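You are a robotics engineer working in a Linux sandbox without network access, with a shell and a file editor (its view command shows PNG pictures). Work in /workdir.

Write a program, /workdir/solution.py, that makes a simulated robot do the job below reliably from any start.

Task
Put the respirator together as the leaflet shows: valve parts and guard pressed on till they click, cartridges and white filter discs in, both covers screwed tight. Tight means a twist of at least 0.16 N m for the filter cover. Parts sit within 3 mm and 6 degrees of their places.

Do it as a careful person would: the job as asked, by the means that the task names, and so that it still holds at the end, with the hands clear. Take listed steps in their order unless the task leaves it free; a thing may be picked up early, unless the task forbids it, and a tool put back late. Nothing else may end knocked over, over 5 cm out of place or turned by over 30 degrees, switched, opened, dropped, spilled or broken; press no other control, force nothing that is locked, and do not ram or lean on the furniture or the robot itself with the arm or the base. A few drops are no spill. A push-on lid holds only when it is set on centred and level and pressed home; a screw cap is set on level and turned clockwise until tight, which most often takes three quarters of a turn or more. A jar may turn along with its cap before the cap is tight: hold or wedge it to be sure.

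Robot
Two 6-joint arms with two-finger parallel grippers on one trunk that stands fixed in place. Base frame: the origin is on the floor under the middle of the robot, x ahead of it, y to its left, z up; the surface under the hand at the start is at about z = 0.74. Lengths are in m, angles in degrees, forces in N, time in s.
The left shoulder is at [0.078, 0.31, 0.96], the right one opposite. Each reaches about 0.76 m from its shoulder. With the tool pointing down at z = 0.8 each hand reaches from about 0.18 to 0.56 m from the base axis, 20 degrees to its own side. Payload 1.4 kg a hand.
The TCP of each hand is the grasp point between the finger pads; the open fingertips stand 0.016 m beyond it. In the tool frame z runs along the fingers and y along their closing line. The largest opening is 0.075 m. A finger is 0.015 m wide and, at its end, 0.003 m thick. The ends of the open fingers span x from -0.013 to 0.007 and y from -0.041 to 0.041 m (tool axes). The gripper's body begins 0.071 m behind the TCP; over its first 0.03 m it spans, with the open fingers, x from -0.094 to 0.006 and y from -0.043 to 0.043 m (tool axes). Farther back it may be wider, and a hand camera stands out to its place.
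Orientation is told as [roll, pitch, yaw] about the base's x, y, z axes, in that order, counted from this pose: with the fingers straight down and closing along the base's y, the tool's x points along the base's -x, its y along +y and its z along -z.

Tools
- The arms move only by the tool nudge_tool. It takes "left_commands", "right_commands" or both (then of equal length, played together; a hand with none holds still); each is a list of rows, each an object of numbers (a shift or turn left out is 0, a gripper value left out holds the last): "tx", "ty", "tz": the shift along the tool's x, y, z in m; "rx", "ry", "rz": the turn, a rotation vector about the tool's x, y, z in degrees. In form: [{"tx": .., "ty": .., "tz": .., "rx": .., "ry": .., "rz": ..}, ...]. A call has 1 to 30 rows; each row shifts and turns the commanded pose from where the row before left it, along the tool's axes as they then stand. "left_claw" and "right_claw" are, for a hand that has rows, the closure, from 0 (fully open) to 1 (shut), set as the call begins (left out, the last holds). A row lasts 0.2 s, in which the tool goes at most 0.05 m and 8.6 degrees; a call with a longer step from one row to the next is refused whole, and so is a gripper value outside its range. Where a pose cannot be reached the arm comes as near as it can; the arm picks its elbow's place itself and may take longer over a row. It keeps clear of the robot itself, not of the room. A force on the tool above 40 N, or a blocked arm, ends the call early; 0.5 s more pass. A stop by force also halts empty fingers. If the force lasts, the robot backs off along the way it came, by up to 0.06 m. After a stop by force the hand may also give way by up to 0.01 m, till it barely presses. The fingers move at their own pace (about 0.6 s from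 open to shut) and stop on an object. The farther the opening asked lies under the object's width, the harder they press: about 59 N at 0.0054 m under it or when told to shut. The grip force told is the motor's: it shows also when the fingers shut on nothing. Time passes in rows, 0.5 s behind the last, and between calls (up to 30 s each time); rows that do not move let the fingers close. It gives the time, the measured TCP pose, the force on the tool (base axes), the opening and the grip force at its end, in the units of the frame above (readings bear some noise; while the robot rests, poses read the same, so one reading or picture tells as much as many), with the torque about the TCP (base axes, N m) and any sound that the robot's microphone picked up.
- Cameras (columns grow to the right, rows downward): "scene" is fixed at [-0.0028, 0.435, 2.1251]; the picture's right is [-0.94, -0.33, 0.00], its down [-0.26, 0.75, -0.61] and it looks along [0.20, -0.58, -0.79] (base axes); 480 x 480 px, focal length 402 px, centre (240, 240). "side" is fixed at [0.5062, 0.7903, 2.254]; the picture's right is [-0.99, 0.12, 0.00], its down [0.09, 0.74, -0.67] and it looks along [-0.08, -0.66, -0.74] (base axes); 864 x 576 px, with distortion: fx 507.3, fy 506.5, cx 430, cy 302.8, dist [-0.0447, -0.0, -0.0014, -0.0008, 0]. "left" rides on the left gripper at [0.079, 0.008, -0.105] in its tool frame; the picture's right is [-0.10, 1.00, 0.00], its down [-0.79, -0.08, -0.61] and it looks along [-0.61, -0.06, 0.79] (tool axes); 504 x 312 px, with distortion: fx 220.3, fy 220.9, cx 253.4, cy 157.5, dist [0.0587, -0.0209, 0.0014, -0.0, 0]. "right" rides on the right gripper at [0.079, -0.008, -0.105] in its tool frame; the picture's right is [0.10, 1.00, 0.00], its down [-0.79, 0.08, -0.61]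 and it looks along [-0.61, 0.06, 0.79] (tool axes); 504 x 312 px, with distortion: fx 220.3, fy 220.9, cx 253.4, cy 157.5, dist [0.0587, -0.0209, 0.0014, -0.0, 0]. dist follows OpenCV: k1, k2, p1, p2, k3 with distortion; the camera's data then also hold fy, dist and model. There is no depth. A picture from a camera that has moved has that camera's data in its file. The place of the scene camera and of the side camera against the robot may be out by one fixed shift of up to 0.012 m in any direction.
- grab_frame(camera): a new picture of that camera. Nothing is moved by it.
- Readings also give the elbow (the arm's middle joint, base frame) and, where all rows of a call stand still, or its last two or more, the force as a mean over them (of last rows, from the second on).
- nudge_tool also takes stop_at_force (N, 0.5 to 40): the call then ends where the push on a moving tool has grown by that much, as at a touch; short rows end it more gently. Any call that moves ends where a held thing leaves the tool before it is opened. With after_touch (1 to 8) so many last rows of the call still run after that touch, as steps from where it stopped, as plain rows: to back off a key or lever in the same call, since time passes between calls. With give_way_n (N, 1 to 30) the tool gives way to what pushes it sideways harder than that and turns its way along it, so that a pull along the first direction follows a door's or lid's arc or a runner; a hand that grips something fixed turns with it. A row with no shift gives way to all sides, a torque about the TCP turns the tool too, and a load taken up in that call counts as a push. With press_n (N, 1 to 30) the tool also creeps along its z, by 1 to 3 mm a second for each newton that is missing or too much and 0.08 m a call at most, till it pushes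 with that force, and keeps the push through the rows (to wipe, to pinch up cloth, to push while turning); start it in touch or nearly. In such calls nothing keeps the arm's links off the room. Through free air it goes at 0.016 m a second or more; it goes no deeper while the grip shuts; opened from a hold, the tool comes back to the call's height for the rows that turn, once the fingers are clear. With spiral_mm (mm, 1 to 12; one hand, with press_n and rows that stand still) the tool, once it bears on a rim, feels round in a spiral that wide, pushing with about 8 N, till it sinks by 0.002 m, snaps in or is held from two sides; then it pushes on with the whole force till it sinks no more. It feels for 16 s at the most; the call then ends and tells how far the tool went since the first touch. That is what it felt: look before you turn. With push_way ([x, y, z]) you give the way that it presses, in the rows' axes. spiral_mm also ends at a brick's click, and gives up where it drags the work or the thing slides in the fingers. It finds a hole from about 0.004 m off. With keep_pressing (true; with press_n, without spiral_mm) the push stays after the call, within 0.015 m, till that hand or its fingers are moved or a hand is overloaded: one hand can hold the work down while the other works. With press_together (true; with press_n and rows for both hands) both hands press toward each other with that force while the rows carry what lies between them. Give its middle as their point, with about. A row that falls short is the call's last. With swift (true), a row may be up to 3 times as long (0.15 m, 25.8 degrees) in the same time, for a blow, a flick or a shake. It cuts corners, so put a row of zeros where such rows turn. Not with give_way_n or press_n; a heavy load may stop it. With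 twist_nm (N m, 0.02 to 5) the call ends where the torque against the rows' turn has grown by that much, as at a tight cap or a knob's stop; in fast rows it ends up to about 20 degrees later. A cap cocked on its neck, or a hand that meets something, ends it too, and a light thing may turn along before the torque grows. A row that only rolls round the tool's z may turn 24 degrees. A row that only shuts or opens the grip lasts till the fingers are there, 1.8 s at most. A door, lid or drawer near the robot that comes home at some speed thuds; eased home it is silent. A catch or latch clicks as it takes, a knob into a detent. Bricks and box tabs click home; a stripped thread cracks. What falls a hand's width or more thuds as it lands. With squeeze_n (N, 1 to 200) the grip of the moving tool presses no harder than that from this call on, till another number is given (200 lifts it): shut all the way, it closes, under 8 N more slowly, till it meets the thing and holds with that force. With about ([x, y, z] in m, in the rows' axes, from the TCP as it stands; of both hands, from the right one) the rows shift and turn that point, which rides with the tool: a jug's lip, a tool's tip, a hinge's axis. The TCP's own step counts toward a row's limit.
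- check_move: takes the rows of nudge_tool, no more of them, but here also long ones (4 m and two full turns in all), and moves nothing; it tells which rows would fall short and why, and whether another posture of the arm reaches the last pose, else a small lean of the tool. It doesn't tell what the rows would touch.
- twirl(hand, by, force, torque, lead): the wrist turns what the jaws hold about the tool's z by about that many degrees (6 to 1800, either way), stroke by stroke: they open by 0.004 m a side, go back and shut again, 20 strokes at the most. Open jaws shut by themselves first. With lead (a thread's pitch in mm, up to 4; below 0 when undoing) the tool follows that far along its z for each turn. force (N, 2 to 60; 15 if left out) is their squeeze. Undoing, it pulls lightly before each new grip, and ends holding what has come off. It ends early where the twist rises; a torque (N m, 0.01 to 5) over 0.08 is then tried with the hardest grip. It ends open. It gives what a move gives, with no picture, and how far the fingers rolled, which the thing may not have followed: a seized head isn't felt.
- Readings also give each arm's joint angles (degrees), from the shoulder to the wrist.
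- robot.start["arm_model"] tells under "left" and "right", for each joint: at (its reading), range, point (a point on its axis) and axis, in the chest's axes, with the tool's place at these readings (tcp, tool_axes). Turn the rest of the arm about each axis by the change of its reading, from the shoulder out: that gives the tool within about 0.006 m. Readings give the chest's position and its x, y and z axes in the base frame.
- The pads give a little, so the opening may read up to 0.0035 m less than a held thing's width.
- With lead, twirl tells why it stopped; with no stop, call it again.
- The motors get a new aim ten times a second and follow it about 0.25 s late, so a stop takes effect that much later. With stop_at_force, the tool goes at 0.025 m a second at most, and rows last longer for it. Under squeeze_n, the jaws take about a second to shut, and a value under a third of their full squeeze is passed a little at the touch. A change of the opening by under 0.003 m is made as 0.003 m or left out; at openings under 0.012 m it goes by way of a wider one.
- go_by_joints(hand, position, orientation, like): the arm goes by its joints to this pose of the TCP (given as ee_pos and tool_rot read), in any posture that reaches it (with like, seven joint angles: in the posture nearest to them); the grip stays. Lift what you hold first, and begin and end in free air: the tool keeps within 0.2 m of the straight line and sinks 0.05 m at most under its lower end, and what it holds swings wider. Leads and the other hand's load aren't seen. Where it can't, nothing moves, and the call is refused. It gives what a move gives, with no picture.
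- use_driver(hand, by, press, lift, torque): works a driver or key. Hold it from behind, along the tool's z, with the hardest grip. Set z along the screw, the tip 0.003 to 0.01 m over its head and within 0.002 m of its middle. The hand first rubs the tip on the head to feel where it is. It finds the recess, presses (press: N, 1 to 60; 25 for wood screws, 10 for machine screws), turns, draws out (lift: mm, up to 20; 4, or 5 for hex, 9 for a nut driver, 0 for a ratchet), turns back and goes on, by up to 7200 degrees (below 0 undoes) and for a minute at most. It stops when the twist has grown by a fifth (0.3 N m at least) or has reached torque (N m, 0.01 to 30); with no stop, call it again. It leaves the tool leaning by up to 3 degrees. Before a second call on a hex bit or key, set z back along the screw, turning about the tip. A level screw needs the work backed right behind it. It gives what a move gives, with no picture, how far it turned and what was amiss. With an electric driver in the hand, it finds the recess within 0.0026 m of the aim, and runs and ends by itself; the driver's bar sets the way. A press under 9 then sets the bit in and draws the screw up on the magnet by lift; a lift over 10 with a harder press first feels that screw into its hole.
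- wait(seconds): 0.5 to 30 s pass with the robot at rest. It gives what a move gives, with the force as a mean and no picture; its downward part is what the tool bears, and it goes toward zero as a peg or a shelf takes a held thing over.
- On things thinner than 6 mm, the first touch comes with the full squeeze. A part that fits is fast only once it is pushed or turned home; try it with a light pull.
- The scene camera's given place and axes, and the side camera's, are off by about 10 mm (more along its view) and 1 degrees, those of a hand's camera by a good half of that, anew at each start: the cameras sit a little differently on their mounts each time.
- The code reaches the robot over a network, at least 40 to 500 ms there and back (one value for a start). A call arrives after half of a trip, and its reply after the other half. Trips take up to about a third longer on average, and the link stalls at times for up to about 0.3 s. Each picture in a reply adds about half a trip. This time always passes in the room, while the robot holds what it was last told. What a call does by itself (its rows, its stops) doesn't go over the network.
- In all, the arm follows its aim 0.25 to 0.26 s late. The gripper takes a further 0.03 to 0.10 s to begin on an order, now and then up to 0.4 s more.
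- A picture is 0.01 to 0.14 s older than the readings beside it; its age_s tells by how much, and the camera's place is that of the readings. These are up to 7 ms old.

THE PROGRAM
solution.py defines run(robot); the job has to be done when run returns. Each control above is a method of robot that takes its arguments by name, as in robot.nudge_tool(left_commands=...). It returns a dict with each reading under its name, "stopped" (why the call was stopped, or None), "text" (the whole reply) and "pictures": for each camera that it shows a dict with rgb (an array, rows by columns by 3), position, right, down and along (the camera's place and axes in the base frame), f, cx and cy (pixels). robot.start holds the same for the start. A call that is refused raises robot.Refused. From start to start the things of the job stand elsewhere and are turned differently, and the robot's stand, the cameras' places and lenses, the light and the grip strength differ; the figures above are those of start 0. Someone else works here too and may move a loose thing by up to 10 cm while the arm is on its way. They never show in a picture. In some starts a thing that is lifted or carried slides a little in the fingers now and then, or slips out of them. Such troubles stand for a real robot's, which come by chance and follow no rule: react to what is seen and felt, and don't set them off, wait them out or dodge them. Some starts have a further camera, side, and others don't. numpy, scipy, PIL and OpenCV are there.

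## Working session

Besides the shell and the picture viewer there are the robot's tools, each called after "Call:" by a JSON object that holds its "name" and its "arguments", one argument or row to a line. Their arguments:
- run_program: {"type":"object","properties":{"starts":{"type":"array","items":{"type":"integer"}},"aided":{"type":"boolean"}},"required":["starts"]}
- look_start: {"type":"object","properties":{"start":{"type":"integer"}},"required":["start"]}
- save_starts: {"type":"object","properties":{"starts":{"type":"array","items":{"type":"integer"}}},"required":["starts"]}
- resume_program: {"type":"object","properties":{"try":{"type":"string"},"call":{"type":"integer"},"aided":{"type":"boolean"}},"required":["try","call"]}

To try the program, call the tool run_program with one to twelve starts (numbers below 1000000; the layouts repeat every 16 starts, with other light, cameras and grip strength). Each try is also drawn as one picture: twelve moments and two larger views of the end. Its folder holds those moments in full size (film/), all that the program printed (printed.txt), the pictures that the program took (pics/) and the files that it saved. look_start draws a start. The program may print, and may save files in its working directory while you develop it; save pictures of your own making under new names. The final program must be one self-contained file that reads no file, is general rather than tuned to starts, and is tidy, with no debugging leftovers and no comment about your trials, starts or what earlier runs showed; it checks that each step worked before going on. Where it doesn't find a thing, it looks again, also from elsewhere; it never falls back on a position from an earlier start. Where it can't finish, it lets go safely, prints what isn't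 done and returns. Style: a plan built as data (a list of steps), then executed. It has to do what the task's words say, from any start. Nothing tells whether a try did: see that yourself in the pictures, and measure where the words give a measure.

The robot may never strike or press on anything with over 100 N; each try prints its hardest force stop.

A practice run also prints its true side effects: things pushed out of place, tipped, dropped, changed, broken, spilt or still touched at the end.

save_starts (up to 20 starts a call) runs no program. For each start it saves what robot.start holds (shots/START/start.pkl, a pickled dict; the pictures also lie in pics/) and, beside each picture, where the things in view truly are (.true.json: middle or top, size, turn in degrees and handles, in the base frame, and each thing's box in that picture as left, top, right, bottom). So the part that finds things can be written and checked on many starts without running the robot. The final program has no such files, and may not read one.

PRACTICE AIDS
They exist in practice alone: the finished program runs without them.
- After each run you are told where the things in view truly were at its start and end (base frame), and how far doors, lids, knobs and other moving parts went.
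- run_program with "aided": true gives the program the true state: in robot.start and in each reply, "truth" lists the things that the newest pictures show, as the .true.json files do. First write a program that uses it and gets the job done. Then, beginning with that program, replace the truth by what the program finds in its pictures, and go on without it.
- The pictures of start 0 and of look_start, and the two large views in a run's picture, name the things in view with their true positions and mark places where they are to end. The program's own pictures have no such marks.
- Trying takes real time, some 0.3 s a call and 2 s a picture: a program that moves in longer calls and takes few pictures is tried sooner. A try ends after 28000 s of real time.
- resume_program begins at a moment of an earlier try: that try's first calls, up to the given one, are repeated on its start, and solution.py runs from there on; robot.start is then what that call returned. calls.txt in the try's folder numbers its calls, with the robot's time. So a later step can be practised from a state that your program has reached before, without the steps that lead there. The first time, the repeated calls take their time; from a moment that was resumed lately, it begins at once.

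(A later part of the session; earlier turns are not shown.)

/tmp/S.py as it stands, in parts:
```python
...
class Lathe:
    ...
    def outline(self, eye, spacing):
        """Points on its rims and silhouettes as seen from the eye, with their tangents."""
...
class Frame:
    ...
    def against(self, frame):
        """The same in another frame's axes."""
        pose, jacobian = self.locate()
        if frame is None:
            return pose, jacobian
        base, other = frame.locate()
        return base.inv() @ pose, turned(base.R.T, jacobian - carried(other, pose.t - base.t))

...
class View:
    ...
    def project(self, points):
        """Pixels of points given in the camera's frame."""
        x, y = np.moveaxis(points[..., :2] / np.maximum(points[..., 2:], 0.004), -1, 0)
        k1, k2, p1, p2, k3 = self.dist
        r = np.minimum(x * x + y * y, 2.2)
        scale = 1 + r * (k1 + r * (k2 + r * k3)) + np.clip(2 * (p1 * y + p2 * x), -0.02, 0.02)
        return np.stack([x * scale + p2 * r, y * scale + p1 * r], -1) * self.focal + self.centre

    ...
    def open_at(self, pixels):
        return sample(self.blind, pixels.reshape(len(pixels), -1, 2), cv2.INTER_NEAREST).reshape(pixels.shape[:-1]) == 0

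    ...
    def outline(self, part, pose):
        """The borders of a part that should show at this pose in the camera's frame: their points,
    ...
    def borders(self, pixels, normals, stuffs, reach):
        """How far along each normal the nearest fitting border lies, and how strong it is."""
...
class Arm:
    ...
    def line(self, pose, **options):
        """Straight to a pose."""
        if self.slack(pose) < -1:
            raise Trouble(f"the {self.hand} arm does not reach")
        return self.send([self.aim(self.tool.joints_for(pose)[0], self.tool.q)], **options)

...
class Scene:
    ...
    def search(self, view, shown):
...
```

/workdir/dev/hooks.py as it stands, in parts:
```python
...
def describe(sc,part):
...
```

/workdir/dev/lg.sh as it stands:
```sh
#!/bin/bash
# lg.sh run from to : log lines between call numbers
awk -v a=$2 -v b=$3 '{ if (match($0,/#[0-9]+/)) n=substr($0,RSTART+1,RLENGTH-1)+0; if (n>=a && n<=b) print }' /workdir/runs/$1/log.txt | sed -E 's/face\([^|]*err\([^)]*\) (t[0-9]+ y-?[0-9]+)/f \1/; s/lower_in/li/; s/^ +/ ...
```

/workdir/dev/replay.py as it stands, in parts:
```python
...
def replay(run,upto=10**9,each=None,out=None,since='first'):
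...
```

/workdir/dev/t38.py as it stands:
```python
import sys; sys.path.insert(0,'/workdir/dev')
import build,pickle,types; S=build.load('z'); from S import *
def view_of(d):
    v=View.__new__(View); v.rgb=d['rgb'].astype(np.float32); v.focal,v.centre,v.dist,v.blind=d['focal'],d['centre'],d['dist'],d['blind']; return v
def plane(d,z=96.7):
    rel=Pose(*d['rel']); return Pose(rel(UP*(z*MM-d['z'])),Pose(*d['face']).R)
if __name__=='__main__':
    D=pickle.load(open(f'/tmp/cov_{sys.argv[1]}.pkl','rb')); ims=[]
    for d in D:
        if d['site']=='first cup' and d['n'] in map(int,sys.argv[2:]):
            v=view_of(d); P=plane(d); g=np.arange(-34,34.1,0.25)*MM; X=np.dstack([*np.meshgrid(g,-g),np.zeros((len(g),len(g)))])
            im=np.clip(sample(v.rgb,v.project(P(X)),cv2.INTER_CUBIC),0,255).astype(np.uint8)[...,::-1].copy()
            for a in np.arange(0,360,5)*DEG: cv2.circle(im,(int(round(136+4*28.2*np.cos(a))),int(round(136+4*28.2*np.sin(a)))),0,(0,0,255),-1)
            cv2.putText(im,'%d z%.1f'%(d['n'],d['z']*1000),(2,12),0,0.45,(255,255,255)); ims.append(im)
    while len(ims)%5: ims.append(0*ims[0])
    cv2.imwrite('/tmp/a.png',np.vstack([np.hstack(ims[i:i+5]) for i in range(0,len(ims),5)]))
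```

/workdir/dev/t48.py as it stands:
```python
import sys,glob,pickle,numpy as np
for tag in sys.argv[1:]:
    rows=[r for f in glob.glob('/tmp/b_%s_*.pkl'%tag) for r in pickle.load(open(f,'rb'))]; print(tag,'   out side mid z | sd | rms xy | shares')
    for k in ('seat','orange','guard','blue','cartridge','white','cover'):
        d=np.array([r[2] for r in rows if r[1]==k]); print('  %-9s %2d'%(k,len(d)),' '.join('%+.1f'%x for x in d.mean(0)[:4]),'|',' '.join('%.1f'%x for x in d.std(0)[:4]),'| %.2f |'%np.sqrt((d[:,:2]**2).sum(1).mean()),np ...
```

```bash
cd /workdir; bash dev/lg.sh 044_start44 751 888 210
```

```text
#751 leave_on:1729 l f t0 y-75 s72 | whit on(0.9 1.0 93.6) t1.1 true(-0.8 0.7 92.0) t0 s100 F(-8 7 -3) w66.3
>> #751 fit set one cover on t=845 real=995
>> #752 take left cover lean 8 turn 0 cost 7.3 t=845 real=996
#754 take:1547 l cove(565 242 764) t1 err(6 -6 -1) t0 s96 F(-3 -0 -0) w75.1
#756 take:1550 l cove(565 242 764) t1 err(6 -6 -1) t0 s92 F(0 0 1) w75.1
#758 take:1550 l cove(565 242 764) t1 err(6 -6 -1) t0 s87 F(1 -0 2) w75.1
 trim (-0.3 0.1 -2.9) -> (-0.3 0.1 -2.9) 0
#759 take_aim:1515 l cove(565 242 764) t1 err(6 -6 -1) t0 s89 F(1 -0 2) w75.1
 line_up (-0.3 0.1 -8.8) -> (-2.6 0.1 -9.2) 1
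#761 take_aim:1515 l cove(565 242 764) t1 err(6 -6 -1) t0 s85 F(-5 1 0) w75.1
 sink (-2.5 0.1 -10.0) -> (1.5 0.1 1.2) 2
 trim (1.4 0.2 -5.1) -> (-0.2 0.1 -3.0) 2
 trim (-0.3 0.2 -9.3) -> (-0.2 0.2 0.1) 2
 trim (-0.3 0.2 -6.3) -> (0.4 0.1 1.9) 6
#774 come_round:1531 l cove(565 242 764) t1 err(6 -6 -1) t0 s76 F(-6 0 1) w75.1
 #775 come_round F(-1.1 0.1 -0.1) Tz -0.02 moved(-0.4 0.1 0.2) yaw 0 w68.7 g28
#776 take:1555 l cove(564 242 764) t1 err(5 -6 -1) t0 s72 F(-1 0 -0) w68.7
#778 take:1557 l cove(563 242 819) t0 err(6 -6 -1) t0 s71 F(2 0 -1) w68.7
>> #778 li second cup in hand(1.4 -0.1 25.3)(-8 0 -57) t=870 real=1016
#781 li:1638 l f t0 y-75 s70 | cove on(-1.2 -3.2 137.1) t1.0 true(-2.6 -1.9 135.5) t0 y58 s69 F(-5 5 -2) w68.7
#783 li:1641 l f t0 y-75 s67 | cove on(-1.1 -1.2 118.4) t2.7 true(-2.3 -1.0 117.5) t4 y58 s74 F(8 -7 1) w68.7
#785 li:1641 l f t0 y-75 s69 | cove on(-2.5 -0.2 107.4) t1.7 true(-3.0 0.3 106.5) t3 y58 s77 F(-7 6 -2) w68.7
 trim (2.2 -1.3 -4.4) -> (-0.4 0.1 1.4) 3
#789 li:1646 l f t0 y-75 s71 | cove on(0.6 0.2 101.7) t1.6 true(-0.8 0.7 100.5) t3 y58 s75 F(-4 3 -1) w68.7
 trim (-0.6 0.1 -4.5) -> (-0.3 -0.2 -0.3) 2
#792 descend:1633 l f t0 y-75 s64,70! | cove on(0.1 0.3 97.4) t1.4 true(-0.8 0.7 96.5) t3 y58 s75 F(3 -2 2) w68.7
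 trim (-0.3 -0.2 -5.1) -> (0.2 -0.2 -1.1) 1
#794 descend:1633 l f t0 y-75 s61,36! | cove on(-0.3 -0.0 93.5) t1.2 true(-1.1 -0.3 92.5) t2 y58 s77 F(0 0 2) w68.7
 trim (0.3 -0.2 -6.0) -> (0.3 0.3 0.2) 3
#798 descend:1633 l f t0 y-75 s57,71! | cove on(-0.5 -0.5 87.2) t0.8 true(-1.1 -0.3 85.5) t2 y58 s78 F(-2 2 -0) w68.7
 trim (0.7 0.1 -3.7) -> (0.7 0.1 0.6) 3
#802 take_aim:1515 l f t0 y-75 s60,62! | cove on(-0.9 -0.3 82.9) t0.9 true(-1.1 -0.3 81.5) t2 y58 s83 F(-2 2 -1) w68.7
 line_up (1.0 -0.3 -4.4) -> (-0.8 -0.1 -4.2) 3
#806 take_aim:1515 l f t0 y-75 s62,70 | cove on(-0.3 0.1 82.8) t0.5 true(0.2 0.5 81.5) t2 y58 s80 F(-3 2 -1) w68.7
 line_up (0.2 -0.3 -4.3) -> (-0.7 0.1 -3.9) 2
#809 take_aim:1515 l f t0 y-75 s72 | cove on(0.8 0.3 82.3) t0.4 true(1.4 1.2 80.5) t2 y58 s83 F(-1 1 -1) w68.7
 sink (-0.8 0.2 -6.9) -> (-1.5 0.2 -4.8) 4
#814 li:1652 l f t0 y-75 s64,60! | cove on(1.6 0.5 80.6) t0.2 true(2.3 0.9 79.5) t2 y58 s83 F(-1 0 3) w68.7
 #815 li F(-5.9 4.8 -0.3) Tz 0.02 moved(-0.0 0.0 0.2) yaw 0
 #816 li F(-8.5 8.2 1.3) Tz 0.05 moved(-0.2 0.2 -0.5) yaw -0
#817 li:1660 l f t0 y-75 s66 | cove on(1.6 0.4 80.1) t0.2 true(2.3 0.9 79.5) t2 y58 s80 F(-8 8 1) w68.7
 #818 relax F(1.5 -0.5 0.1) Tz -0.02 moved(-0.1 0.1 0.7) yaw -0
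 trim (-1.4 0.6 2.7) -> (1.0 0.4 1.9) 2
#821 take_aim:1515 l f t0 y-75 s63,67! | cove on(-1.0 -0.9 81.3) t0.7 true(-1.1 -0.3 80.5) t1 y58 s80 F(-6 5 -3) w68.7
 line_up (1.3 0.1 -2.8) -> (-1.2 0.1 -3.6) 5
#827 take_aim:1515 l f t0 y-75 s68 | cove on(1.2 0.7 81.7) t0.3 true(1.4 1.2 80.5) t2 y58 s79 F(1 0 -0) w68.7
 line_up (-1.3 0.1 -3.2) -> (-0.7 0.1 -3.3) 1
#829 take_aim:1515 l f t0 y-75 s65,70! | cove on(0.7 0.4 81.7) t0.4 true(1.4 1.2 80.5) t2 y58 s81 F(2 -0 -0) w68.7
 sink (-0.7 -0.0 -6.2) -> (-0.5 -0.0 -4.1) 4
#834 li:1652 l f t0 y-75 s66 | cove on(0.6 0.4 79.8) t0.4 true(1.4 1.2 79.5) t2 y58 s84 F(0 -1 5) w68.7
 #835 li F(3.0 -3.0 3.7) Tz 0.00 moved(-0.1 0.1 0.3) yaw -0
 #836 li F(-4.1 4.1 2.8) Tz 0.03 moved(-0.1 0.4 -0.7) yaw 0
#837 li:1660 l f t0 y-75 s65,65! | cove on(0.4 0.2 79.6) t0.6 true(2.3 0.9 79.5) t2 y58 s83 F(-4 4 3) w68.7
 #838 relax F(-5.7 4.3 -1.4) Tz 0.02 moved(0.5 -0.4 0.6) yaw -0
 trim (-2.2 0.1 3.3) -> (0.2 0.1 1.5) 1
#840 take_aim:1515 l f t0 y-75 s64,68! | cove on(-1.5 -1.0 81.7) t0.9 true(-1.1 -0.3 80.5) t1 y58 s78 F(1 -0 -1) w68.7
 line_up (0.7 -0.0 -3.2) -> (-0.0 0.2 -1.4) 5
#846 take_aim:1515 l f t0 y-75 s60,66! | cove on(-0.7 -0.6 79.8) t0.7 true(-1.1 -0.3 79.5) t1 y58 s84 F(-4 5 -1) w68.7
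 sink (1.0 0.1 -4.3) -> (2.1 0.2 -1.5) 3
#850 li:1652 l f t0 y-75 s62,65! | cove on(-1.4 -1.3 77.3) t0.8 true(-1.1 -0.3 76.5) t1 y58 s86 F(1 -1 1) w68.7
 #851 li F(3.0 -2.7 2.7) Tz 0.04 moved(-0.4 -0.0 -0.6) yaw -0
 #852 li F(7.5 -6.7 6.2) Tz 0.06 moved(-0.3 -0.1 -0.2) yaw -0
#853 li:1660 l f t0 y-75 s59,60! | cove on(-1.1 -1.1 76.7) t1.3 true(-0.1 -0.5 75.5) t1 y58 s85 F(8 -7 6) w68.7
>> #853 catch_thread  t=922 real=1104
 #854 catch_thread F(5.3 -4.1 5.5) Tz 0.01 moved(0.4 -0.3 -0.8) yaw -0 w69.4 g8
#855 catch_thread:1704 l f t0 y-75 s58,59! | cove on(-0.8 -0.9 76.4) t1.7 true(-0.1 -0.5 75.5) t0 y58 s79 F(5 -4 5) w69.4
 #856 sweep F(2.0 -0.9 2.8) Tz 0.07 moved(1.6 1.2 -0.4) yaw -43 w69.4 g8
 #857 relax F(-7.7 7.5 -1.9) Tz 0.00 moved(0.2 -0.2 0.4) yaw 0
#859 leave_on:1727 l f t0 y-75 s55,54! | cove on(0.5 0.3 77.5) t1.3 true(-0.1 -0.5 74.5) t0 y15 s87 F(0 -0 -0) w75.1
#861 leave_on:1729 l f t0 y-75 s73 | cove on(-0.3 0.7 78.4) t1.5 true(-0.1 -0.5 74.5) t0 y15 s94 F(-7 6 -2) w75.1
!! #861 fit: the filter cover does not sit in its place
>> #861 recover  t=932 real=1122
>> #861 fit set one cover on t=932 real=1122
>> #863 take right cover lean 8 turn 0 cost 6.9 t=939 real=1127
#865 take:1547 r cove on(-0.2 2.3 75.2) t1.6 true(-0.1 -0.5 74.5) t0 y15 s85 F(-7 -6 -2) w75.1
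#867 take:1550 r cove on(0.6 1.2 78.1) t1.6 true(-0.1 -0.5 74.5) t0 y15 s88 F(6 5 1) w75.1
#869 take:1550 r cove on(0.2 -0.7 76.9) t1.1 true(-0.1 -0.5 74.5) t0 y15 s84 F(-1 0 1) w75.1
 trim (-1.2 -0.7 -4.7) -> (-0.4 -0.1 -1.9) 1
#871 take_aim:1515 r cove on(0.1 -0.6 76.5) t0.9 true(-0.1 -0.5 74.5) t0 y15 s85 F(0 0 1) w75.1
 line_up (-0.5 -0.2 -7.9) -> (-1.3 -0.2 -8.4) 1
#873 take_aim:1515 r cove on(0.1 -0.5 76.1) t0.7 true(-0.1 -0.5 74.5) t0 y15 s85 F(2 1 1) w75.1
 sink (-1.1 -0.2 -9.3) -> (1.6 -0.2 0.9) 2
 trim (1.6 -0.2 -5.4) -> (-0.5 0.4 -0.6) 2
 trim (-0.5 0.4 -7.0) -> (-0.9 0.4 0.7) 2
 trim (-1.0 0.4 -5.6) -> (0.5 0.1 -0.0) 2
#882 come_round:1531 r cove on(0.1 -0.7 76.2) t0.6 true(-0.1 -0.5 74.5) t0 y15 s80 F(2 1 -0) w75.1
 #883 come_round F(-0.6 -0.3 0.6) Tz -0.07 moved(-1.3 -0.8 -1.4) yaw 0 w68.0 g29
#884 take:1555 r cove on(0.0 -1.0 76.3) t0.4 true(-0.1 -0.5 74.5) t0 y15 s77 F(-1 -0 1) w68.0
#886 take:1557 r cove on(-1.0 -0.8 125.6) t0.6 true(0.2 0.5 74.5) t1 y15 s78 F(-2 -2 -5) w68.0
>> #886 li first cup in hand(-0.4 -0.1 26.2)(-8 -0 -57) t=963 real=1154
#888 li:1638 r f t1 y-87 s7!,10!,9! | cove on(-3.3 1.4 128.9) t0.7 true(-95.6 -0.8 75.5) t0 y15 s80 F(8 4 -1) w68.0
!! #888 li: the facepiece has moved
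!! #888 fit: the facepiece has moved
>> #888 recover  t=965 real=1160
>> #888 fit set one cover on t=965 real=1160
```

```bash
cd /workdir; cat dev/res.py; echo ------; cat dev/x_drop.py; echo ------; cat dev/t37.py; echo -----; cat dev/t39.py; cat dev/build.py
```

```text
"""res.py run call [extra.py] : builds solution.py so that it resumes this run at this call"""
import sys,os,pickle,base64,zlib; sys.path.insert(0,'/workdir/dev'); os.environ['FIRMW']='1'
RUN,n=sys.argv[1],int(sys.argv[2]); cache=f'/tmp/state_{RUN}_{n}.pkl'
if os.path.exists(f'/workdir/runs/{RUN}/states.pkl'): st=pickle.load(open(f'/workdir/runs/{RUN}/states.pkl','rb'))[n]
elif os.path.exists(cache): st=pickle.load(open(cache,'rb'))
else:
    from replay import *
    sc=replay(RUN,n)
    for p in sc.parts: p.firm=bool(p.site)
    src=open('/workdir/dev/jq.py').read(); exec(src[src.index('def track'):src.index('if __name__')])
    for h,a in sc.arms.items(): a.command=[c for k,_,c,_,_ in track(RUN,h) if k<=n][-1]; a.command_known=True
    st=dump_state(sc); pickle.dump(st,open(cache,'wb')); print([(p.kind,p.site,p.seen) for p in sc.parts])
import build
open('/workdir/solution.py','w').write(build.source('z',['/workdir/dev/hooks.py']+sys.argv[3:])+'\nRESUME=%r\n'%base64.b85encode(zlib.compress(pickle.dumps(st))))
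------
def snap_(sc,hand,tag):
    r=sc.robot.grab_frame(camera=hand); T=r['truth']; f=[t for t in T if 'facep' in t['name']]; w=[]
    if f:
        f=f[0]
        for t in T:
            p=rot(-UP*f['yaw']*DEG)@(np.array(t['centre'])-f['centre'])*1000; k=int(p[0]<0)
            if 'white filter' in t['name']: w.append('w%d'%k+f1(p[:2]-[48*(1-2*k),10.3])+'y%d'%((t['yaw']-f['yaw'])%360))
            if 'cover' in t['name'] and norm(p[:2])<70: w.append('c%d'%k+f1(p-[48*(1-2*k),10.3,-22.5])+'t%d'%t['tilt'])
        note('  SNAP',tag,f0(np.array(f['centre'])*1000),f['yaw'],f['tilt'],*sorted(w))
_lower=lower_in
def lower_in(scene,arm,site):
    part,face=arm.held,scene.face; how=HANDLING[part.kind]; near=84
    def at(z,aside=(0,0)):
        sgn=np.sign(SITES[site][0])
        return holding(arm,part.local,face.pose(SITES[site]+np.array([aside[0]*sgn,aside[1],z])*MM))
    def over(z): return arm.over(at(80),part.local.t,at(z)(part.local.t))
    arm.travel(at(how.above)); watch(scene,arm,face)
    for up,pace in ((20,1),(6,0.25)):
        arm.line(over(how.above+up),pace=pace); watch(scene,arm,face)
    for z in (103,98,93,88):
        arm.trim(at(z),part.local.t,0.7*MM,2*MM,tries=3); watch(scene,arm,face)
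    for aside in [(0,0),(0,0),(1,0),(-1,0),(0,1),(0,-1),(2,0),(-2,0),(0,2),(0,-2),(0,0),(1,1),(-1,-1),(0,0)]:
        note('VARIANT',aside)
        arm.trim(at(near,aside),part.local.t,2*MM,2.5*MM,tries=4)
        take_aim(scene,arm,face,lambda: at(80.5,aside),part.local.t,0.45*MM)
        arm.sink(at(80.5),part.local.t); watch(scene,arm,face); snap_(scene,arm.hand,'before')
        let_go(scene,arm,FULL_OPENING,face); snap_(scene,arm.hand,'dropped')
        part.restart(Pose(SITES[site]+UP*76*MM),doubt((1,1,2),2.5),face); face.loosen(0.4*SLIDE); watch(scene,arm,face,part)
        R=arm.tool.pose.R; grip=Grip(0,arm,part,None,how,np.arctan2(-R[0,1],R[1,1]),how.lean)
        arm.trim(grip_pose(grip),TIP,MM,tries=4); arm.send(still=8,opening=0,squeeze_n=7); arm.send(still=3,opening=0,squeeze_n=30)
        part.hand_to(arm.tool); arm.held=part; part.loosen(doubt(1,1.5)); face.loosen(SLIDE); watch(scene,arm,face); snap_(scene,arm.hand,'regripped')
        for z in (81,86): arm.trim(at(z),part.local.t,2*MM,2.5*MM,tries=3)
        arm.line(over(87),pace=0.25); watch(scene,arm,face)
    raise KeyboardInterrupt
------
from replay import *
run=sys.argv[1]; out=[]
def each(sc,who,arm,parts,bad):
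    for c in sc.covers:
        if np.mean(sc.view.found.get(c,0))>0.7 and who!='set_fork':
            cam=sc.view.camera; rel=c.against(cam)[0]; fc=sc.face.against(cam)[0]
            out.append(dict(n=sc.robot.n,who=who,site=c.site,rel=(rel.t,rel.R),face=(fc.t,fc.R),z=c.local.t[2],rgb=sc.view.rgb.astype(np.uint8),blind=sc.view.blind,focal=sc.view.focal,centre=sc.view.centre,dist=sc.view.dist,truth=sc.robot.seen))
replay(run,10**9,each); pickle.dump(out,open(f'/tmp/cov_{run}.pkl','wb')); print(len(out))
-----
from t38 import *
def edge(d,R=27.9):
    v=view_of(d); P=plane(d); eye=P.inv().t; a0=np.arctan2(-eye[1],-eye[0]); A=a0+np.arange(-70,71,2)*DEG; r=np.arange(20,32,0.1)*MM
    X=np.dstack([np.outer(np.cos(A),r),np.outer(np.sin(A),r),np.zeros((len(A),len(r)))]); px=v.project(P(X)); im=sample(v.rgb,px,cv2.INTER_CUBIC)
    red=im[...,0]; grey=np.abs(im[...,1]-im[...,0])<0.2*im[...,1]; rows=[];vals=[]
    green=gaussian_filter1d(im[...,1],2,axis=1)
    for i,a in enumerate(A):
        if not grey[i,5:25].all() or not v.open_at(px[i]).all(): continue
        g=np.gradient(gaussian_filter1d(red[i],3)); k=g.argmin()
        if k+15<len(r) and green[i,k:k+15].min()<0.55*green[i,max(k-12,0)]: rows.append([np.cos(a),np.sin(a)]); vals.append(r[k]/MM-R)
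    if len(rows)<8: return None
    rows,vals=np.array(rows),np.array(vals); w=np.ones(len(vals))
    for _ in range(5): x=np.linalg.lstsq(rows*w[:,None],vals*w,rcond=None)[0]; e=vals-rows@x; w=1/np.sqrt(1+(e/0.3)**2)
    return x,len(vals),np.median(np.abs(e)),a0/DEG
if __name__=='__main__':
  for d in pickle.load(open(f'/tmp/cov_{sys.argv[1]}.pkl','rb')):
    if d['who'] in('stroke','come_round','tighten') and (e:=edge(d)): print(d['n'],d['who'][:6],d['site'][:3],'(%.1f %.1f) n%d e%.2f dir %d z%.1f'%(*e[0],*e[1:],d['z']*1000))
import glob,sys
def source(upto='z',extra=()):
    return '\n'.join(open(f).read() for f in sorted(glob.glob('/workdir/src/?_*.py')) if f.split('/')[-1][0]<=upto)+''.join('\n'+open(f).read() for f in extra)
def load(upto='z'):
    import types; m=types.ModuleType('S'); sys.modules['S']=m; open('/tmp/S.py','w').write(source(upto)); exec(compile(source(upto),'/tmp/S.py','exec'),m.__dict__); return m
if __name__=='__main__':
    open('/workdir/solution.py','w').write(source(sys.argv[1] if len(sys.argv)>1 else 'z',sys.argv[2:]))
```

```bash
cd /workdir; cat > dev/t55.py <<'EOF'
"""cover landings: est and true place before and after each sink"""
import re,sys,glob
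for d in sorted(glob.glob('/workdir/runs/0[34][94]_start*')):
    L=open(d+'/log.txt').read().split('\n'); inside=False; prev=None
    for l in L:
        if l.startswith('>>'): inside=False
        if l.startswith('>>') and 'lower_in' in l: inside=True
        m=re.search(r'^#(\d+) (\w+):(\d+) (\w) .*?s([\d,!-]+) \|.*cove on\(([^)]*)\) t([\d.]+) true\(([^)]*)\) t(\d+)',l)
        if inside and m:
            ms=re.findall(r'cove on\(([^)]*)\) t([\d.]+) true\(([^)]*)\) t(\d+)',l)
            # the held cover is the highest
            e=max(ms,key=lambda x:float(x[0].split()[2]))
            cur=(m[1],m[2],m[4],m[5],e)
            if m[2]=='lower_in' and prev and prev[1]=='take_aim':
                print(d[-11:],cur[0],cur[2],'s'+cur[3].ljust(7),'before est',prev[4][0].ljust(15),'true',prev[4][2].ljust(15),'after est',e[0].ljust(15),'true',e[2].ljust(15),'t',e[3])
            prev=cur
EOF
python3 dev/t55.py
```

```text
Traceback (most recent call last):
  File "/workdir/dev/t55.py", line 4, in <module>
    L=open(d+'/log.txt').read().split('\n'); inside=False; prev=None
      ~~~~^^^^^^^^^^^^^^
FileNotFoundError: [Errno 2] No such file or directory: '/workdir/runs/034_start16/log.txt'
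```

```bash
cd /workdir; sed -i "s#glob.glob('/workdir/runs/0\[34\]\[94\]_start\*')#glob.glob('/workdir/runs/039_start*')+glob.glob('/workdir/runs/044_start*')#" dev/t55.py; python3 dev/t55.py | cut -c1-150
```

```text
039_start17 726 l s76      before est 1.2 0.8 82.7    true 1.6 2.4 81.5    after est 0.6 0.3 78.1    true 0.6 2.5 77.5    t 1
039_start17 879 r s94      before est -0.6 1.0 83.1   true -1.3 1.6 82.5   after est 0.3 -0.7 76.9   true -0.4 0.5 76.5   t 1
039_start20 1129 r s84      before est -0.5 1.1 83.0   true -1.4 2.6 81.5   after est -0.5 0.9 78.9   true -1.2 1.8 78.5   t 1
039_start20 1145 r s87      before est -0.2 0.7 81.8   true -0.2 0.8 80.5   after est 0.2 -0.6 76.4   true -0.3 0.7 75.5   t 0
039_start20 1226 l s89      before est 0.9 0.8 81.7    true 1.6 1.4 80.5    after est 0.7 0.3 78.2    true 0.6 1.4 77.5    t 1
039_start20 1246 l s82      before est 1.1 1.4 84.8    true 1.5 2.4 83.5    after est -0.6 -0.8 76.8  true -0.4 0.3 76.5   t 2
039_start26 804 r s84      before est -0.9 1.7 84.1   true -0.9 2.7 83.5   after est -0.1 -0.7 76.8  true 0.6 0.3 76.5    t 2
039_start26 882 l s81      before est 0.7 0.6 82.6    true 1.5 1.8 81.5    after est -0.4 -1.3 76.5  true 0.0 0.0 76.5    t 2
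039_start27 688 r s76      before est -0.2 2.1 83.4   true 0.3 2.7 82.5    after est -0.2 -0.6 77.9  true -0.3 0.8 76.5   t 4
039_start27 714 r s75      before est -0.7 1.7 82.9   true -0.4 4.0 81.5   after est 0.1 -0.9 78.2   true -0.0 1.7 77.5   t 4
039_start27 725 r s77      before est -0.1 0.2 83.2   true -1.0 2.1 81.5   after est 0.0 -1.0 78.2   true -0.3 0.8 77.5   t 4
039_start27 739 r s76      before est -0.5 3.1 83.9   true -1.0 5.2 82.5   after est -0.3 1.6 78.3   true -0.4 4.0 77.5   t 3
039_start27 779 r s74      before est -1.1 -0.2 83.2  true -1.1 3.5 83.5   after est -1.2 -1.1 79.8  true -1.4 2.5 80.5   t 4
039_start27 809 r s74      before est 0.9 2.2 84.0    true 0.8 2.8 82.5    after est 1.2 2.0 81.4    true 0.8 2.8 80.5    t 3
039_start27 822 r s75      before est -1.4 -0.7 81.4  true -1.1 0.3 80.5   after est -0.3 -0.4 77.0  true 0.2 0.9 76.5    t 2
039_start27 891 l s89      before est 1.7 0.5 84.8    true 2.3 1.5 83.5    after est -0.3 -0.8 76.1  true 0.7 -0.0 75.5   t 0
039_start28 760 l s68      before est 1.4 0.8 85.4    true 1.2 1.7 85.5    after est 0.2 -0.5 76.3   true 0.5 -0.2 75.5   t 0
039_start28 882 r s84      before est -0.2 1.2 83.8   true -0.2 1.3 83.5   after est -0.2 -1.0 76.9  true -0.8 1.2 76.5   t 2
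039_start29 764 r s80      before est 0.8 -1.6 84.5   true 1.4 -0.5 84.5   after est 0.1 0.0 76.4    true 0.5 0.5 76.5    t 2
039_start29 841 l s82      before est -1.4 -1.1 86.7  true -1.5 -2.4 84.5  after est 0.4 0.8 78.0    true 0.6 0.5 76.5    t 2
039_start29 857 l s83      before est -0.8 -0.5 82.2  true -0.5 -1.5 80.5  after est 0.4 0.6 77.9    true 0.6 -0.5 76.5   t 2
039_start30 762 r s81      before est 0.5 -2.1 83.9   true 0.8 -2.4 82.5   after est 0.1 1.0 77.2    true 0.5 -0.2 76.5   t 2
039_start30 834 l s83      before est -1.1 -0.4 83.6  true -2.2 -1.1 82.5  after est 0.3 0.3 77.1    true 0.4 0.1 76.5    t 3
039_start31 850 l s74      before est -1.3 -1.8 85.1  true -1.3 -1.8 85.5  after est 0.3 0.4 76.4    true 0.2 -0.1 76.5   t 2
039_start31 927 r s96      before est 0.3 -0.5 82.0   true -0.1 -0.2 82.5  after est -0.1 -0.3 76.4  true -0.1 -0.2 76.5  t 2
044_start33 774 l s70      before est 1.3 1.4 84.3    true 1.5 1.1 83.5    after est 0.5 0.3 80.0    true 0.5 1.2 79.5    t 2
044_start33 787 l s71      before est 0.7 0.8 80.8    true 1.5 1.1 79.5    after est 0.6 0.4 79.8    true 0.5 1.2 79.5    t 2
044_start33 798 l s71      before est -0.1 -0.2 81.4  true 0.5 0.2 79.5    after est -0.9 -1.3 76.9  true -0.6 -0.7 76.5  t 1
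044_start33 901 r s95      before est -0.7 1.2 84.1   true -1.1 1.5 82.5   after est 0.6 -0.9 77.3   true -0.2 -0.6 75.5  t 0
044_start36 754 r s75      before est -0.8 0.8 81.9   true -1.6 1.1 79.5   after est -0.6 0.1 80.4   true -0.6 1.1 78.5   t 2
044_start36 774 r s70      before est -0.9 1.2 82.2   true -1.5 2.1 80.5   after est -1.5 1.7 80.4   true -1.5 2.1 79.5   t 2
044_start36 787 r s69      before est -0.1 0.2 82.3   true -0.6 1.1 80.5   after est 0.3 -1.1 77.5   true -0.6 0.1 75.5   t 1
044_start36 855 l s93      before est 0.8 1.1 84.7    true 1.4 1.3 83.5    after est -0.6 -1.2 77.0  true 0.3 0.4 75.5    t 0
044_start40 724 l s71      before est -1.4 -1.1 84.5  true -1.4 -1.3 84.5  after est 0.4 0.8 75.6    true 0.3 1.4 74.5    t 1
044_start43 651 r s79      before est -0.3 2.0 83.0   true 0.2 1.9 81.5    after est -0.3 1.6 79.7   true 0.2 1.9 78.5    t 0
044_start43 666 r s81      before est -0.2 1.2 81.2   true 0.2 1.9 79.5    after est -0.4 1.6 79.8   true 0.2 1.9 78.5    t 0
044_start43 679 r s79      before est -0.1 0.3 82.5   true -0.1 0.9 80.5   after est 0.2 -1.3 77.1   true 0.6 -0.3 75.5   t 0
044_start43 748 l s91      before est 1.3 0.7 84.1    true 1.4 1.2 82.5    after est -1.0 -0.6 77.0  true -1.1 -0.3 75.5  t 1
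044_start44 814 l s64,60!  before est 0.8 0.3 82.3    true 1.4 1.2 80.5    after est 1.6 0.5 80.6    true 2.3 0.9 79.5    t 2
044_start44 834 l s66      before est 0.7 0.4 81.7    true 1.4 1.2 80.5    after est 0.6 0.4 79.8    true 1.4 1.2 79.5    t 2
044_start44 850 l s62,65!  before est -0.7 -0.6 79.8  true -1.1 -0.3 79.5  after est -1.4 -1.3 77.3  true -1.1 -0.3 76.5  t 1
044_start45 755 r s76      before est 0.5 -1.4 83.7   true 0.8 -0.5 83.5   after est -0.1 0.7 77.3   true -0.1 0.8 76.5   t 3
044_start45 834 l s80      before est -1.4 -1.2 85.3  true -1.9 0.7 84.5   after est 0.6 0.3 78.4    true 0.2 1.5 77.5    t 1
044_start45 848 l s84      before est -1.2 -0.8 82.5  true -1.8 1.7 81.5   after est -0.3 -0.3 78.0  true -0.8 1.6 78.5   t 1
044_start45 861 l s78      before est -0.0 -0.0 81.8  true -0.7 2.6 81.5   after est 1.1 0.8 78.1    true 0.3 2.5 78.5    t 0
044_start45 889 l s79      before est -2.3 -1.6 83.7  true -2.9 0.8 83.5   after est -1.0 -0.6 78.2  true -1.8 1.7 78.5   t 1
044_start45 902 l s80      before est -0.4 -1.7 82.5  true -0.9 0.6 82.5   after est 0.3 -1.6 76.3   true 0.1 0.5 76.5    t 2
044_start46 776 r s68      before est 0.4 -1.3 82.9   true 1.1 0.0 81.5    after est -0.1 0.7 76.6   true 0.3 1.2 74.5    t 1
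044_start46 849 l s69      before est -2.0 -1.1 85.5  true -2.0 -1.4 84.5  after est -1.2 -0.5 80.0  true -0.9 -0.5 79.5  t 2
044_start46 860 l s75      before est -1.0 -0.8 83.1  true -0.7 0.4 81.5   after est 0.6 -0.1 77.3   true 0.2 0.3 76.5    t 3
044_start47 813 l s73      before est -1.7 -1.5 84.6  true -2.3 -1.9 83.5  after est 0.4 1.0 76.8    true -0.8 -0.2 75.5  t 0
044_start47 896 r s97      before est 0.7 -1.5 84.0   true -0.5 -2.3 83.5  after est 0.0 0.7 75.9    true -0.0 -0.4 75.5  t 0
```

```bash
cd /workdir; cat dev/bias.py; cat dev/replay.py; cat dev/cal.sh; wc dev/cal.py
```

```text
import re,sys,numpy as np,glob
np.set_printoptions(precision=1,suppress=True)
for run in sys.argv[1:]:
    rows={}; hand=None; tr={}
    for l in open(f'/workdir/runs/{run}/log.txt'):
        m=re.match(r'#\d+ (lower_in|descend|take_aim):\d+ ([lr]) face\((\S+) (\S+) \S+\) t\d+ y(\S+) err\S+ \S+ \S+ t(\d+) y\S+ s\S+ \| (\w+) on\(([^)]*)\) t(\S+) true\(([^)]*)\) t(\d+)',l)
        if l.startswith('>> ') and 'lower_in' in l: key=l.split()[1]
        if m and m[6]=='0':
            e=np.array(m[8].split(),float); t=np.array(m[10].split(),float)
            if t[2]>110: continue
            b=np.arctan2(float(m[4])-(300 if m[2]=='l' else -300),float(m[3])-60)-np.radians(float(m[5]))
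            d=e-t; rows.setdefault((key,m[7],m[2]),[]).append([d[0]*np.cos(b)+d[1]*np.sin(b),-d[0]*np.sin(b)+d[1]*np.cos(b),d[2],float(m[9]),float(m[11])])
    print(run[-2:],' '.join('%s%s:%d[%+.1f %+.1f %+.1f t%.0f/%.0f]'%(k[1][:2],k[2],len(v),*np.median(v,0)) for k,v in rows.items()))
"""replay.py run [upto] : re-runs the estimator on a logged try with the present sources; writes /tmp/rp_<run>.txt and .pkl"""
import sys,os,pickle,io; sys.path.insert(0,'/workdir/dev')
import build; S=build.load('z')
src=open('/workdir/dev/hooks.py').read(); src=src[:src.index('_watch=watch')].replace("LOG=open('log.txt','w')","")
exec(src,S.__dict__); H=open('/workdir/dev/hooks.py').read(); exec(H[H.index('def dump_state'):H.index('swap=dict')],S.__dict__); S.note=lambda *a:None; from S import *
def replay(run,upto=10**9,each=None,out=None,since='first'):
    L=pickle.load(open(f'/workdir/runs/{run}/log.pkl','rb')); OPS,ground=pickle.load(open(f'/workdir/runs/{run}/ops.pkl','rb'))
    class R:
        start=L[0][2]; i=1; seen=[]; n=0
        def next(s):
            name,kw,r=L[s.i]; s.i+=1; s.n+='refused' not in r
            if r.get('truth'): s.seen=r['truth']
            return name,r
        def grab_frame(s,camera):
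            name,r=s.next(); assert name=='grab_frame'; p=r['pictures'][camera]
            return {'pictures':{camera:{**p,'rgb':cv2.imdecode(np.frombuffer(p['rgb'],np.uint8),1)[...,::-1]}}}
        def any(s): return s.cur
    rb=R(); sc=Scene(rb); sc.ground=ground; rec=[]; fresh={}
    if run>='031' and (st:=pickle.load(open(f'/workdir/runs/{run}/states.pkl','rb'))[since])['ground'] is not None:
        while since!='first' and rb.n<since:
            nm,r=rb.next()
            if 'time' in r: rb.cur=r; sc.call('any')
        load_state(sc,st)
    OPS=[o for o in OPS if o[1]>rb.i or since=='first']
    def obj(x):
        if isinstance(x,tuple) and x and isinstance(x[0],str) and x[0][0]=='@':
            return {'@part':lambda:sc.parts[x[1]],'@tool':lambda:sc.arms[x[1]].tool,'@arm':lambda:sc.arms[x[1]],'@scene':lambda:sc,'@belief':lambda:sc.belief,'@pose':lambda:Pose(x[1],x[2])}[x[0]]()
        return x
    for name,at,a,k,state,held,who,line in OPS:
        if sum('refused' not in x[2] for x in L[1:at])>=upto+(each is not None): break
        while rb.i<at:
            nm,r=rb.next()
            if 'time' in r: rb.cur=r; sc.call('any')
        if rb.n>upto: break
        a=[obj(x) for x in a]
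        for p,st in zip(sc.parts,state):
            was=p.firm; p.site=st[0]; p.firm=st[2] if len(st)>2 else bool(p.site and p.kind!='cover' and fresh.get(p,0)<=0)
            if run<'031' and p.kind=='white' and p.site and not getattr(p,'pinned',0) and who not in('leave_on','let_go'):
                p.pinned=1; p.restart(Pose([*p.local.t[:2],0.0935]),doubt((0.7,0.7,0.2),0.2) if not os.environ.get('FIRMW') else doubt(0,0),sc.face)
            if os.environ.get('FIRMW') and getattr(p,'pinned',0) and p.site: p.firm=True
        if run<'031' and os.environ.get('CALM') and who=='lower_in' and name=='loosen' and (h:=next(x.held for x in sc.arms.values() if x.held)).against(sc.face)[0].t[2]>{'cover':.082,'white':.097,'cartridge':.08,'guard':.06}.get(h.kind,0): continue
        for h,x in held.items(): sc.arms[h].held=obj(x)
        if name=='restart': fresh[a[0]]=2
        if name=='watch':
            SHARES.clear(); bad=''
            try: S.watch(*a,**k)
            except Trouble as e: bad=' !!'
            for p in fresh: fresh[p]-=1
            txt='#%d %s %s '%(rb.n,who,a[1].hand[0])+' | '.join(describe(sc,p)+' s'+','.join(SHARES.get(p,[])) for p in a[2:]+[q for q in sc.parts if q not in a[2:] and (q is a[1].held or who=='leave_on' and q.site and not q.firm)])+bad
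            if out: print(txt,file=out,flush=True)
            if each: each(sc,who,a[1],a[2:]+[q for q in sc.parts if q not in a[2:] and (q is a[1].held or who=='leave_on' and q.site and not q.firm)],bad)
        else:
            getattr(a[0],name)(*a[1:],**k)
            if name=='look' and out: print('#%d search'%rb.n,' '.join('%s%d/%d'%(p.kind[:2],p.seen,p.missed) for p in sc.parts if not p.site),file=out,flush=True)
    while rb.n<upto<10**9 and rb.i<len(L):
        nm,r=rb.next()
        if 'time' in r: rb.cur=r; sc.call('any')
    return sc
def true_rel(sc,part):
    t=truth_of(sc,part); tf=truth_of(sc,sc.face)
    if t and tf: return rot(-UP*tf['yaw']*DEG)@(np.array(t['centre'])-tf['centre'])+[0,0,0.039-HEIGHT[part.kind]/2]
def biases(run,upto=10**9):
    rows=[]
    def each(sc,who,arm,parts,bad):
        for p in parts:
            if p is not sc.face and p.parent is not None and (tr:=true_rel(sc,p)) is not None and tr[2]<0.105 and tr[2]>0.045:
                rel=p.against(sc.face)[0]; d=sc.face.pose.R@(rel(UP*HEIGHT[p.kind]/2)-UP*HEIGHT[p.kind]/2-tr); b=arm.bearing(p.pose.t)
                if truth_of(sc,sc.face)['tilt']==0: rows.append((p.kind,'held' if p is arm.held else 'on',arm.hand,rot(-UP*b)@d*1000,np.mean(sc.view.found.get(p,np.nan)),np.mean(sc.view.found.get(sc.face,np.nan))))
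    replay(run,upto,each,open('/tmp/rp_%s.txt'%run,'w')); pickle.dump(rows,open('/tmp/rp_%s.pkl'%run,'wb')); return rows
def table(rows):
    for key in dict.fromkeys(r[:3] for r in rows):
        x=[r for r in rows if r[:3]==key]; d=np.array([r[3] for r in x]); print('%-9s %-4s %-5s n%3d  out/side/z'%(*key,len(x)),f1(d.mean(0)),'sd',f1(d.std(0)),'share min %.2f face %.2f'%(np.nanmin([r[4] for r in x]+[1]),np.nanmin([r[5] for r in x]+[1])))
if __name__=='__main__':
    table(biases(sys.argv[1],int(sys.argv[2]) if len(sys.argv)>2 else 10**9))
#!/bin/bash
cd /workdir/dev; export OMP_NUM_THREADS=1; rm -f /tmp/b_$1_*
python3 t47.py $1 "$2" ${A:-039_start17 039_start26 039_start28 039_start29} & python3 t47.py $1 "$2" ${B:-039_start20 039_start27 039_start30 039_start31}; wait; python3 t48.py $1
  93  404 7677 dev/cal.py
```

```bash
cd /workdir/dev; cat t32.py; cat t43.py; cat t47.py; cat t48.py
```

```text
from replay import *
H=open('/workdir/dev/hooks.py').read(); exec(H[H.index('def overlay'):H.index('def truth_of')])
run=sys.argv[1]; since=int(sys.argv[2]); want=list(map(int,sys.argv[3:]))
def each(sc,who,arm,parts,bad):
    n=sc.robot.n
    if n in want:
        print(n,who,describe(sc,sc.face),[(p.kind,s) for p,s in SHARES.items()],bad); overlay(sc.view,'/tmp/o%d'%n,1.5)
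replay(run,max(want),each,None,since)
from replay import *
run=sys.argv[1]; since=int(sys.argv[2]); kind=sys.argv[3]; want=list(map(int,sys.argv[4:])); ims=[]
def each(sc,who,arm,parts,bad):
    if sc.robot.n in want:
        v=sc.view; p=arm.held or parts[0]; pose=p.against(v.camera)[0]; c=v.project(pose(UP*HEIGHT[p.kind]/2)).astype(int); r=int(RADIUS[p.kind]*1.5*220/pose.t[2]); k=max(1,240//r)
        im=cv2.resize(cv2.getRectSubPix(v.rgb,(2*r+1,2*r+1),tuple(map(float,c))),None,fx=k,fy=k,interpolation=cv2.INTER_CUBIC).clip(0,255); im=(255*(im/255)**0.7).astype(np.uint8)
        X,n,s=v.outline(p,pose); U=v.project(pose(X))
        for u,o in zip(U,v.open_at(U)): cv2.circle(im,tuple(np.round((u-c+r+.5)*k-.5).astype(int)),2,(255,0,0) if o else (255,255,0),-1)
        ims.append(cv2.resize(im[::-1,::-1,::-1],(440,440))); print(sc.robot.n,describe(sc,p))
replay(run,max(want),each,None,since); cv2.imwrite('/tmp/m.jpg',np.hstack(ims))
"""t47.py tag 'python statements' runs... : bias of the held part against the facepiece, by kind"""
from replay import *
import S
exec(sys.argv[2],S.__dict__); rows=[]
for run in sys.argv[3:]:
    ls=[l.split() for l in open(f'/workdir/runs/{run}/log.txt') if l.startswith('>> ')]
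    end=int(next((l[1] for l in ls if l[2]=='tighten'),ls[-1][1])[1:]); cur={}
    def each(sc,who,arm,parts,bad):
        p=arm.held
        if not p or p is sc.face or who not in('lower_in','descend','take_aim') or parts[0] is not sc.face: return
        tr=true_rel(sc,p); how=HANDLING[p.kind]
        if tr is None or tr[2]>(how.above+8)*MM or truth_of(sc,sc.face)['tilt']: return
        rel=p.against(sc.face)[0]; d=(rel(UP*HEIGHT[p.kind]/2)-UP*HEIGHT[p.kind]/2-tr)*1000; w=rot(-UP*arm.bearing(p.pose.t))@sc.face.pose.R@d
        site=min(SITES.values(),key=lambda x:norm(x[:2]-rel.t[:2])); c=cur.setdefault(p,[])
        if len(c)<8: c.append([w[0],w[1],-d[:2]@site[:2]/norm(site),d[2],np.mean(sc.view.found.get(sc.face,np.nan)),np.mean(sc.view.found.get(p,np.nan))])
    replay(run,end,each)
    rows+=[(run,p.kind,np.mean(c,0)) for p,c in cur.items()]
pickle.dump(rows,open('/tmp/b_%s_%s.pkl'%(sys.argv[1],sys.argv[3]),'wb'))
import sys,glob,pickle,numpy as np
for tag in sys.argv[1:]:
    rows=[r for f in glob.glob('/tmp/b_%s_*.pkl'%tag) for r in pickle.load(open(f,'rb'))]; print(tag,'   out side mid z | sd | rms xy | shares')
    for k in ('seat','orange','guard','blue','cartridge','white','cover'):
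        d=np.array([r[2] for r in rows if r[1]==k]); print('  %-9s %2d'%(k,len(d)),' '.join('%+.1f'%x for x in d.mean(0)[:4]),'|',' '.join('%.1f'%x for x in d.std(0)[:4]),'| %.2f |'%np.sqrt((d[:,:2]**2).sum(1).mean()),np.nanmean(d[:,4:],0).round(2) if k!='orange' else '')
```

```bash
cd /workdir/dev; cat > t56.py <<'EOF'
"""t56.py run since n... : big overlay of face and held part, green = border found, red = not"""
from replay import *
run=sys.argv[1]; since=int(sys.argv[2]); want=list(map(int,sys.argv[3:]))
def each(sc,who,arm,parts,bad):
    if sc.robot.n in want:
        v=sc.view; k=4; im=(255*(cv2.resize(v.rgb,None,fx=k,fy=k,interpolation=cv2.INTER_CUBIC).clip(0,255)/255)**0.6).astype(np.uint8); allp=[]
        for p in [sc.face]+[q for q in sc.parts if q is arm.held or q.site and not q.firm]:
            pose=p.against(v.camera)[0]; X,n,s=v.outline(p,pose); U=v.project(pose(X)); off,st=v.borders(U,n,s,2.5); o=v.open_at(U); allp.append(U[o])
            for u,nn,f,t,oo in zip(U,n,off,st,o):
                if not oo: continue
                c=(0,255,0) if t>2.5 and abs(f)<1.1 else (255,0,0); a=np.round((u+.5)*k-.5).astype(int); cv2.circle(im,tuple(a),1,c,-1)
                if t>2.5: cv2.line(im,tuple(a),tuple(np.round((u+3*f*nn+.5)*k-.5).astype(int)),(255,255,0),1)
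        U=np.vstack(allp); lo=np.maximum((U.min(0)-12)*k,0).astype(int); hi=((U.max(0)+12)*k).astype(int)
        cv2.imwrite('/tmp/o%d.jpg'%sc.robot.n,im[lo[1]:hi[1],lo[0]:hi[0]][::-1,::-1,::-1]); print(sc.robot.n,describe(sc,sc.face),describe(sc,arm.held) if arm.held else '')
replay(run,max(want),each,None,since)
EOF
OMP_NUM_THREADS=1 python3 t56.py 044_start44 751 806
```

```text
806 face(424 -73 788) t1 y-76 err(2 -6 1) t0 y-75 cove on(-0.3 0.1 82.8) t0.5 true(0.2 0.5 81.5) t2 y58
```

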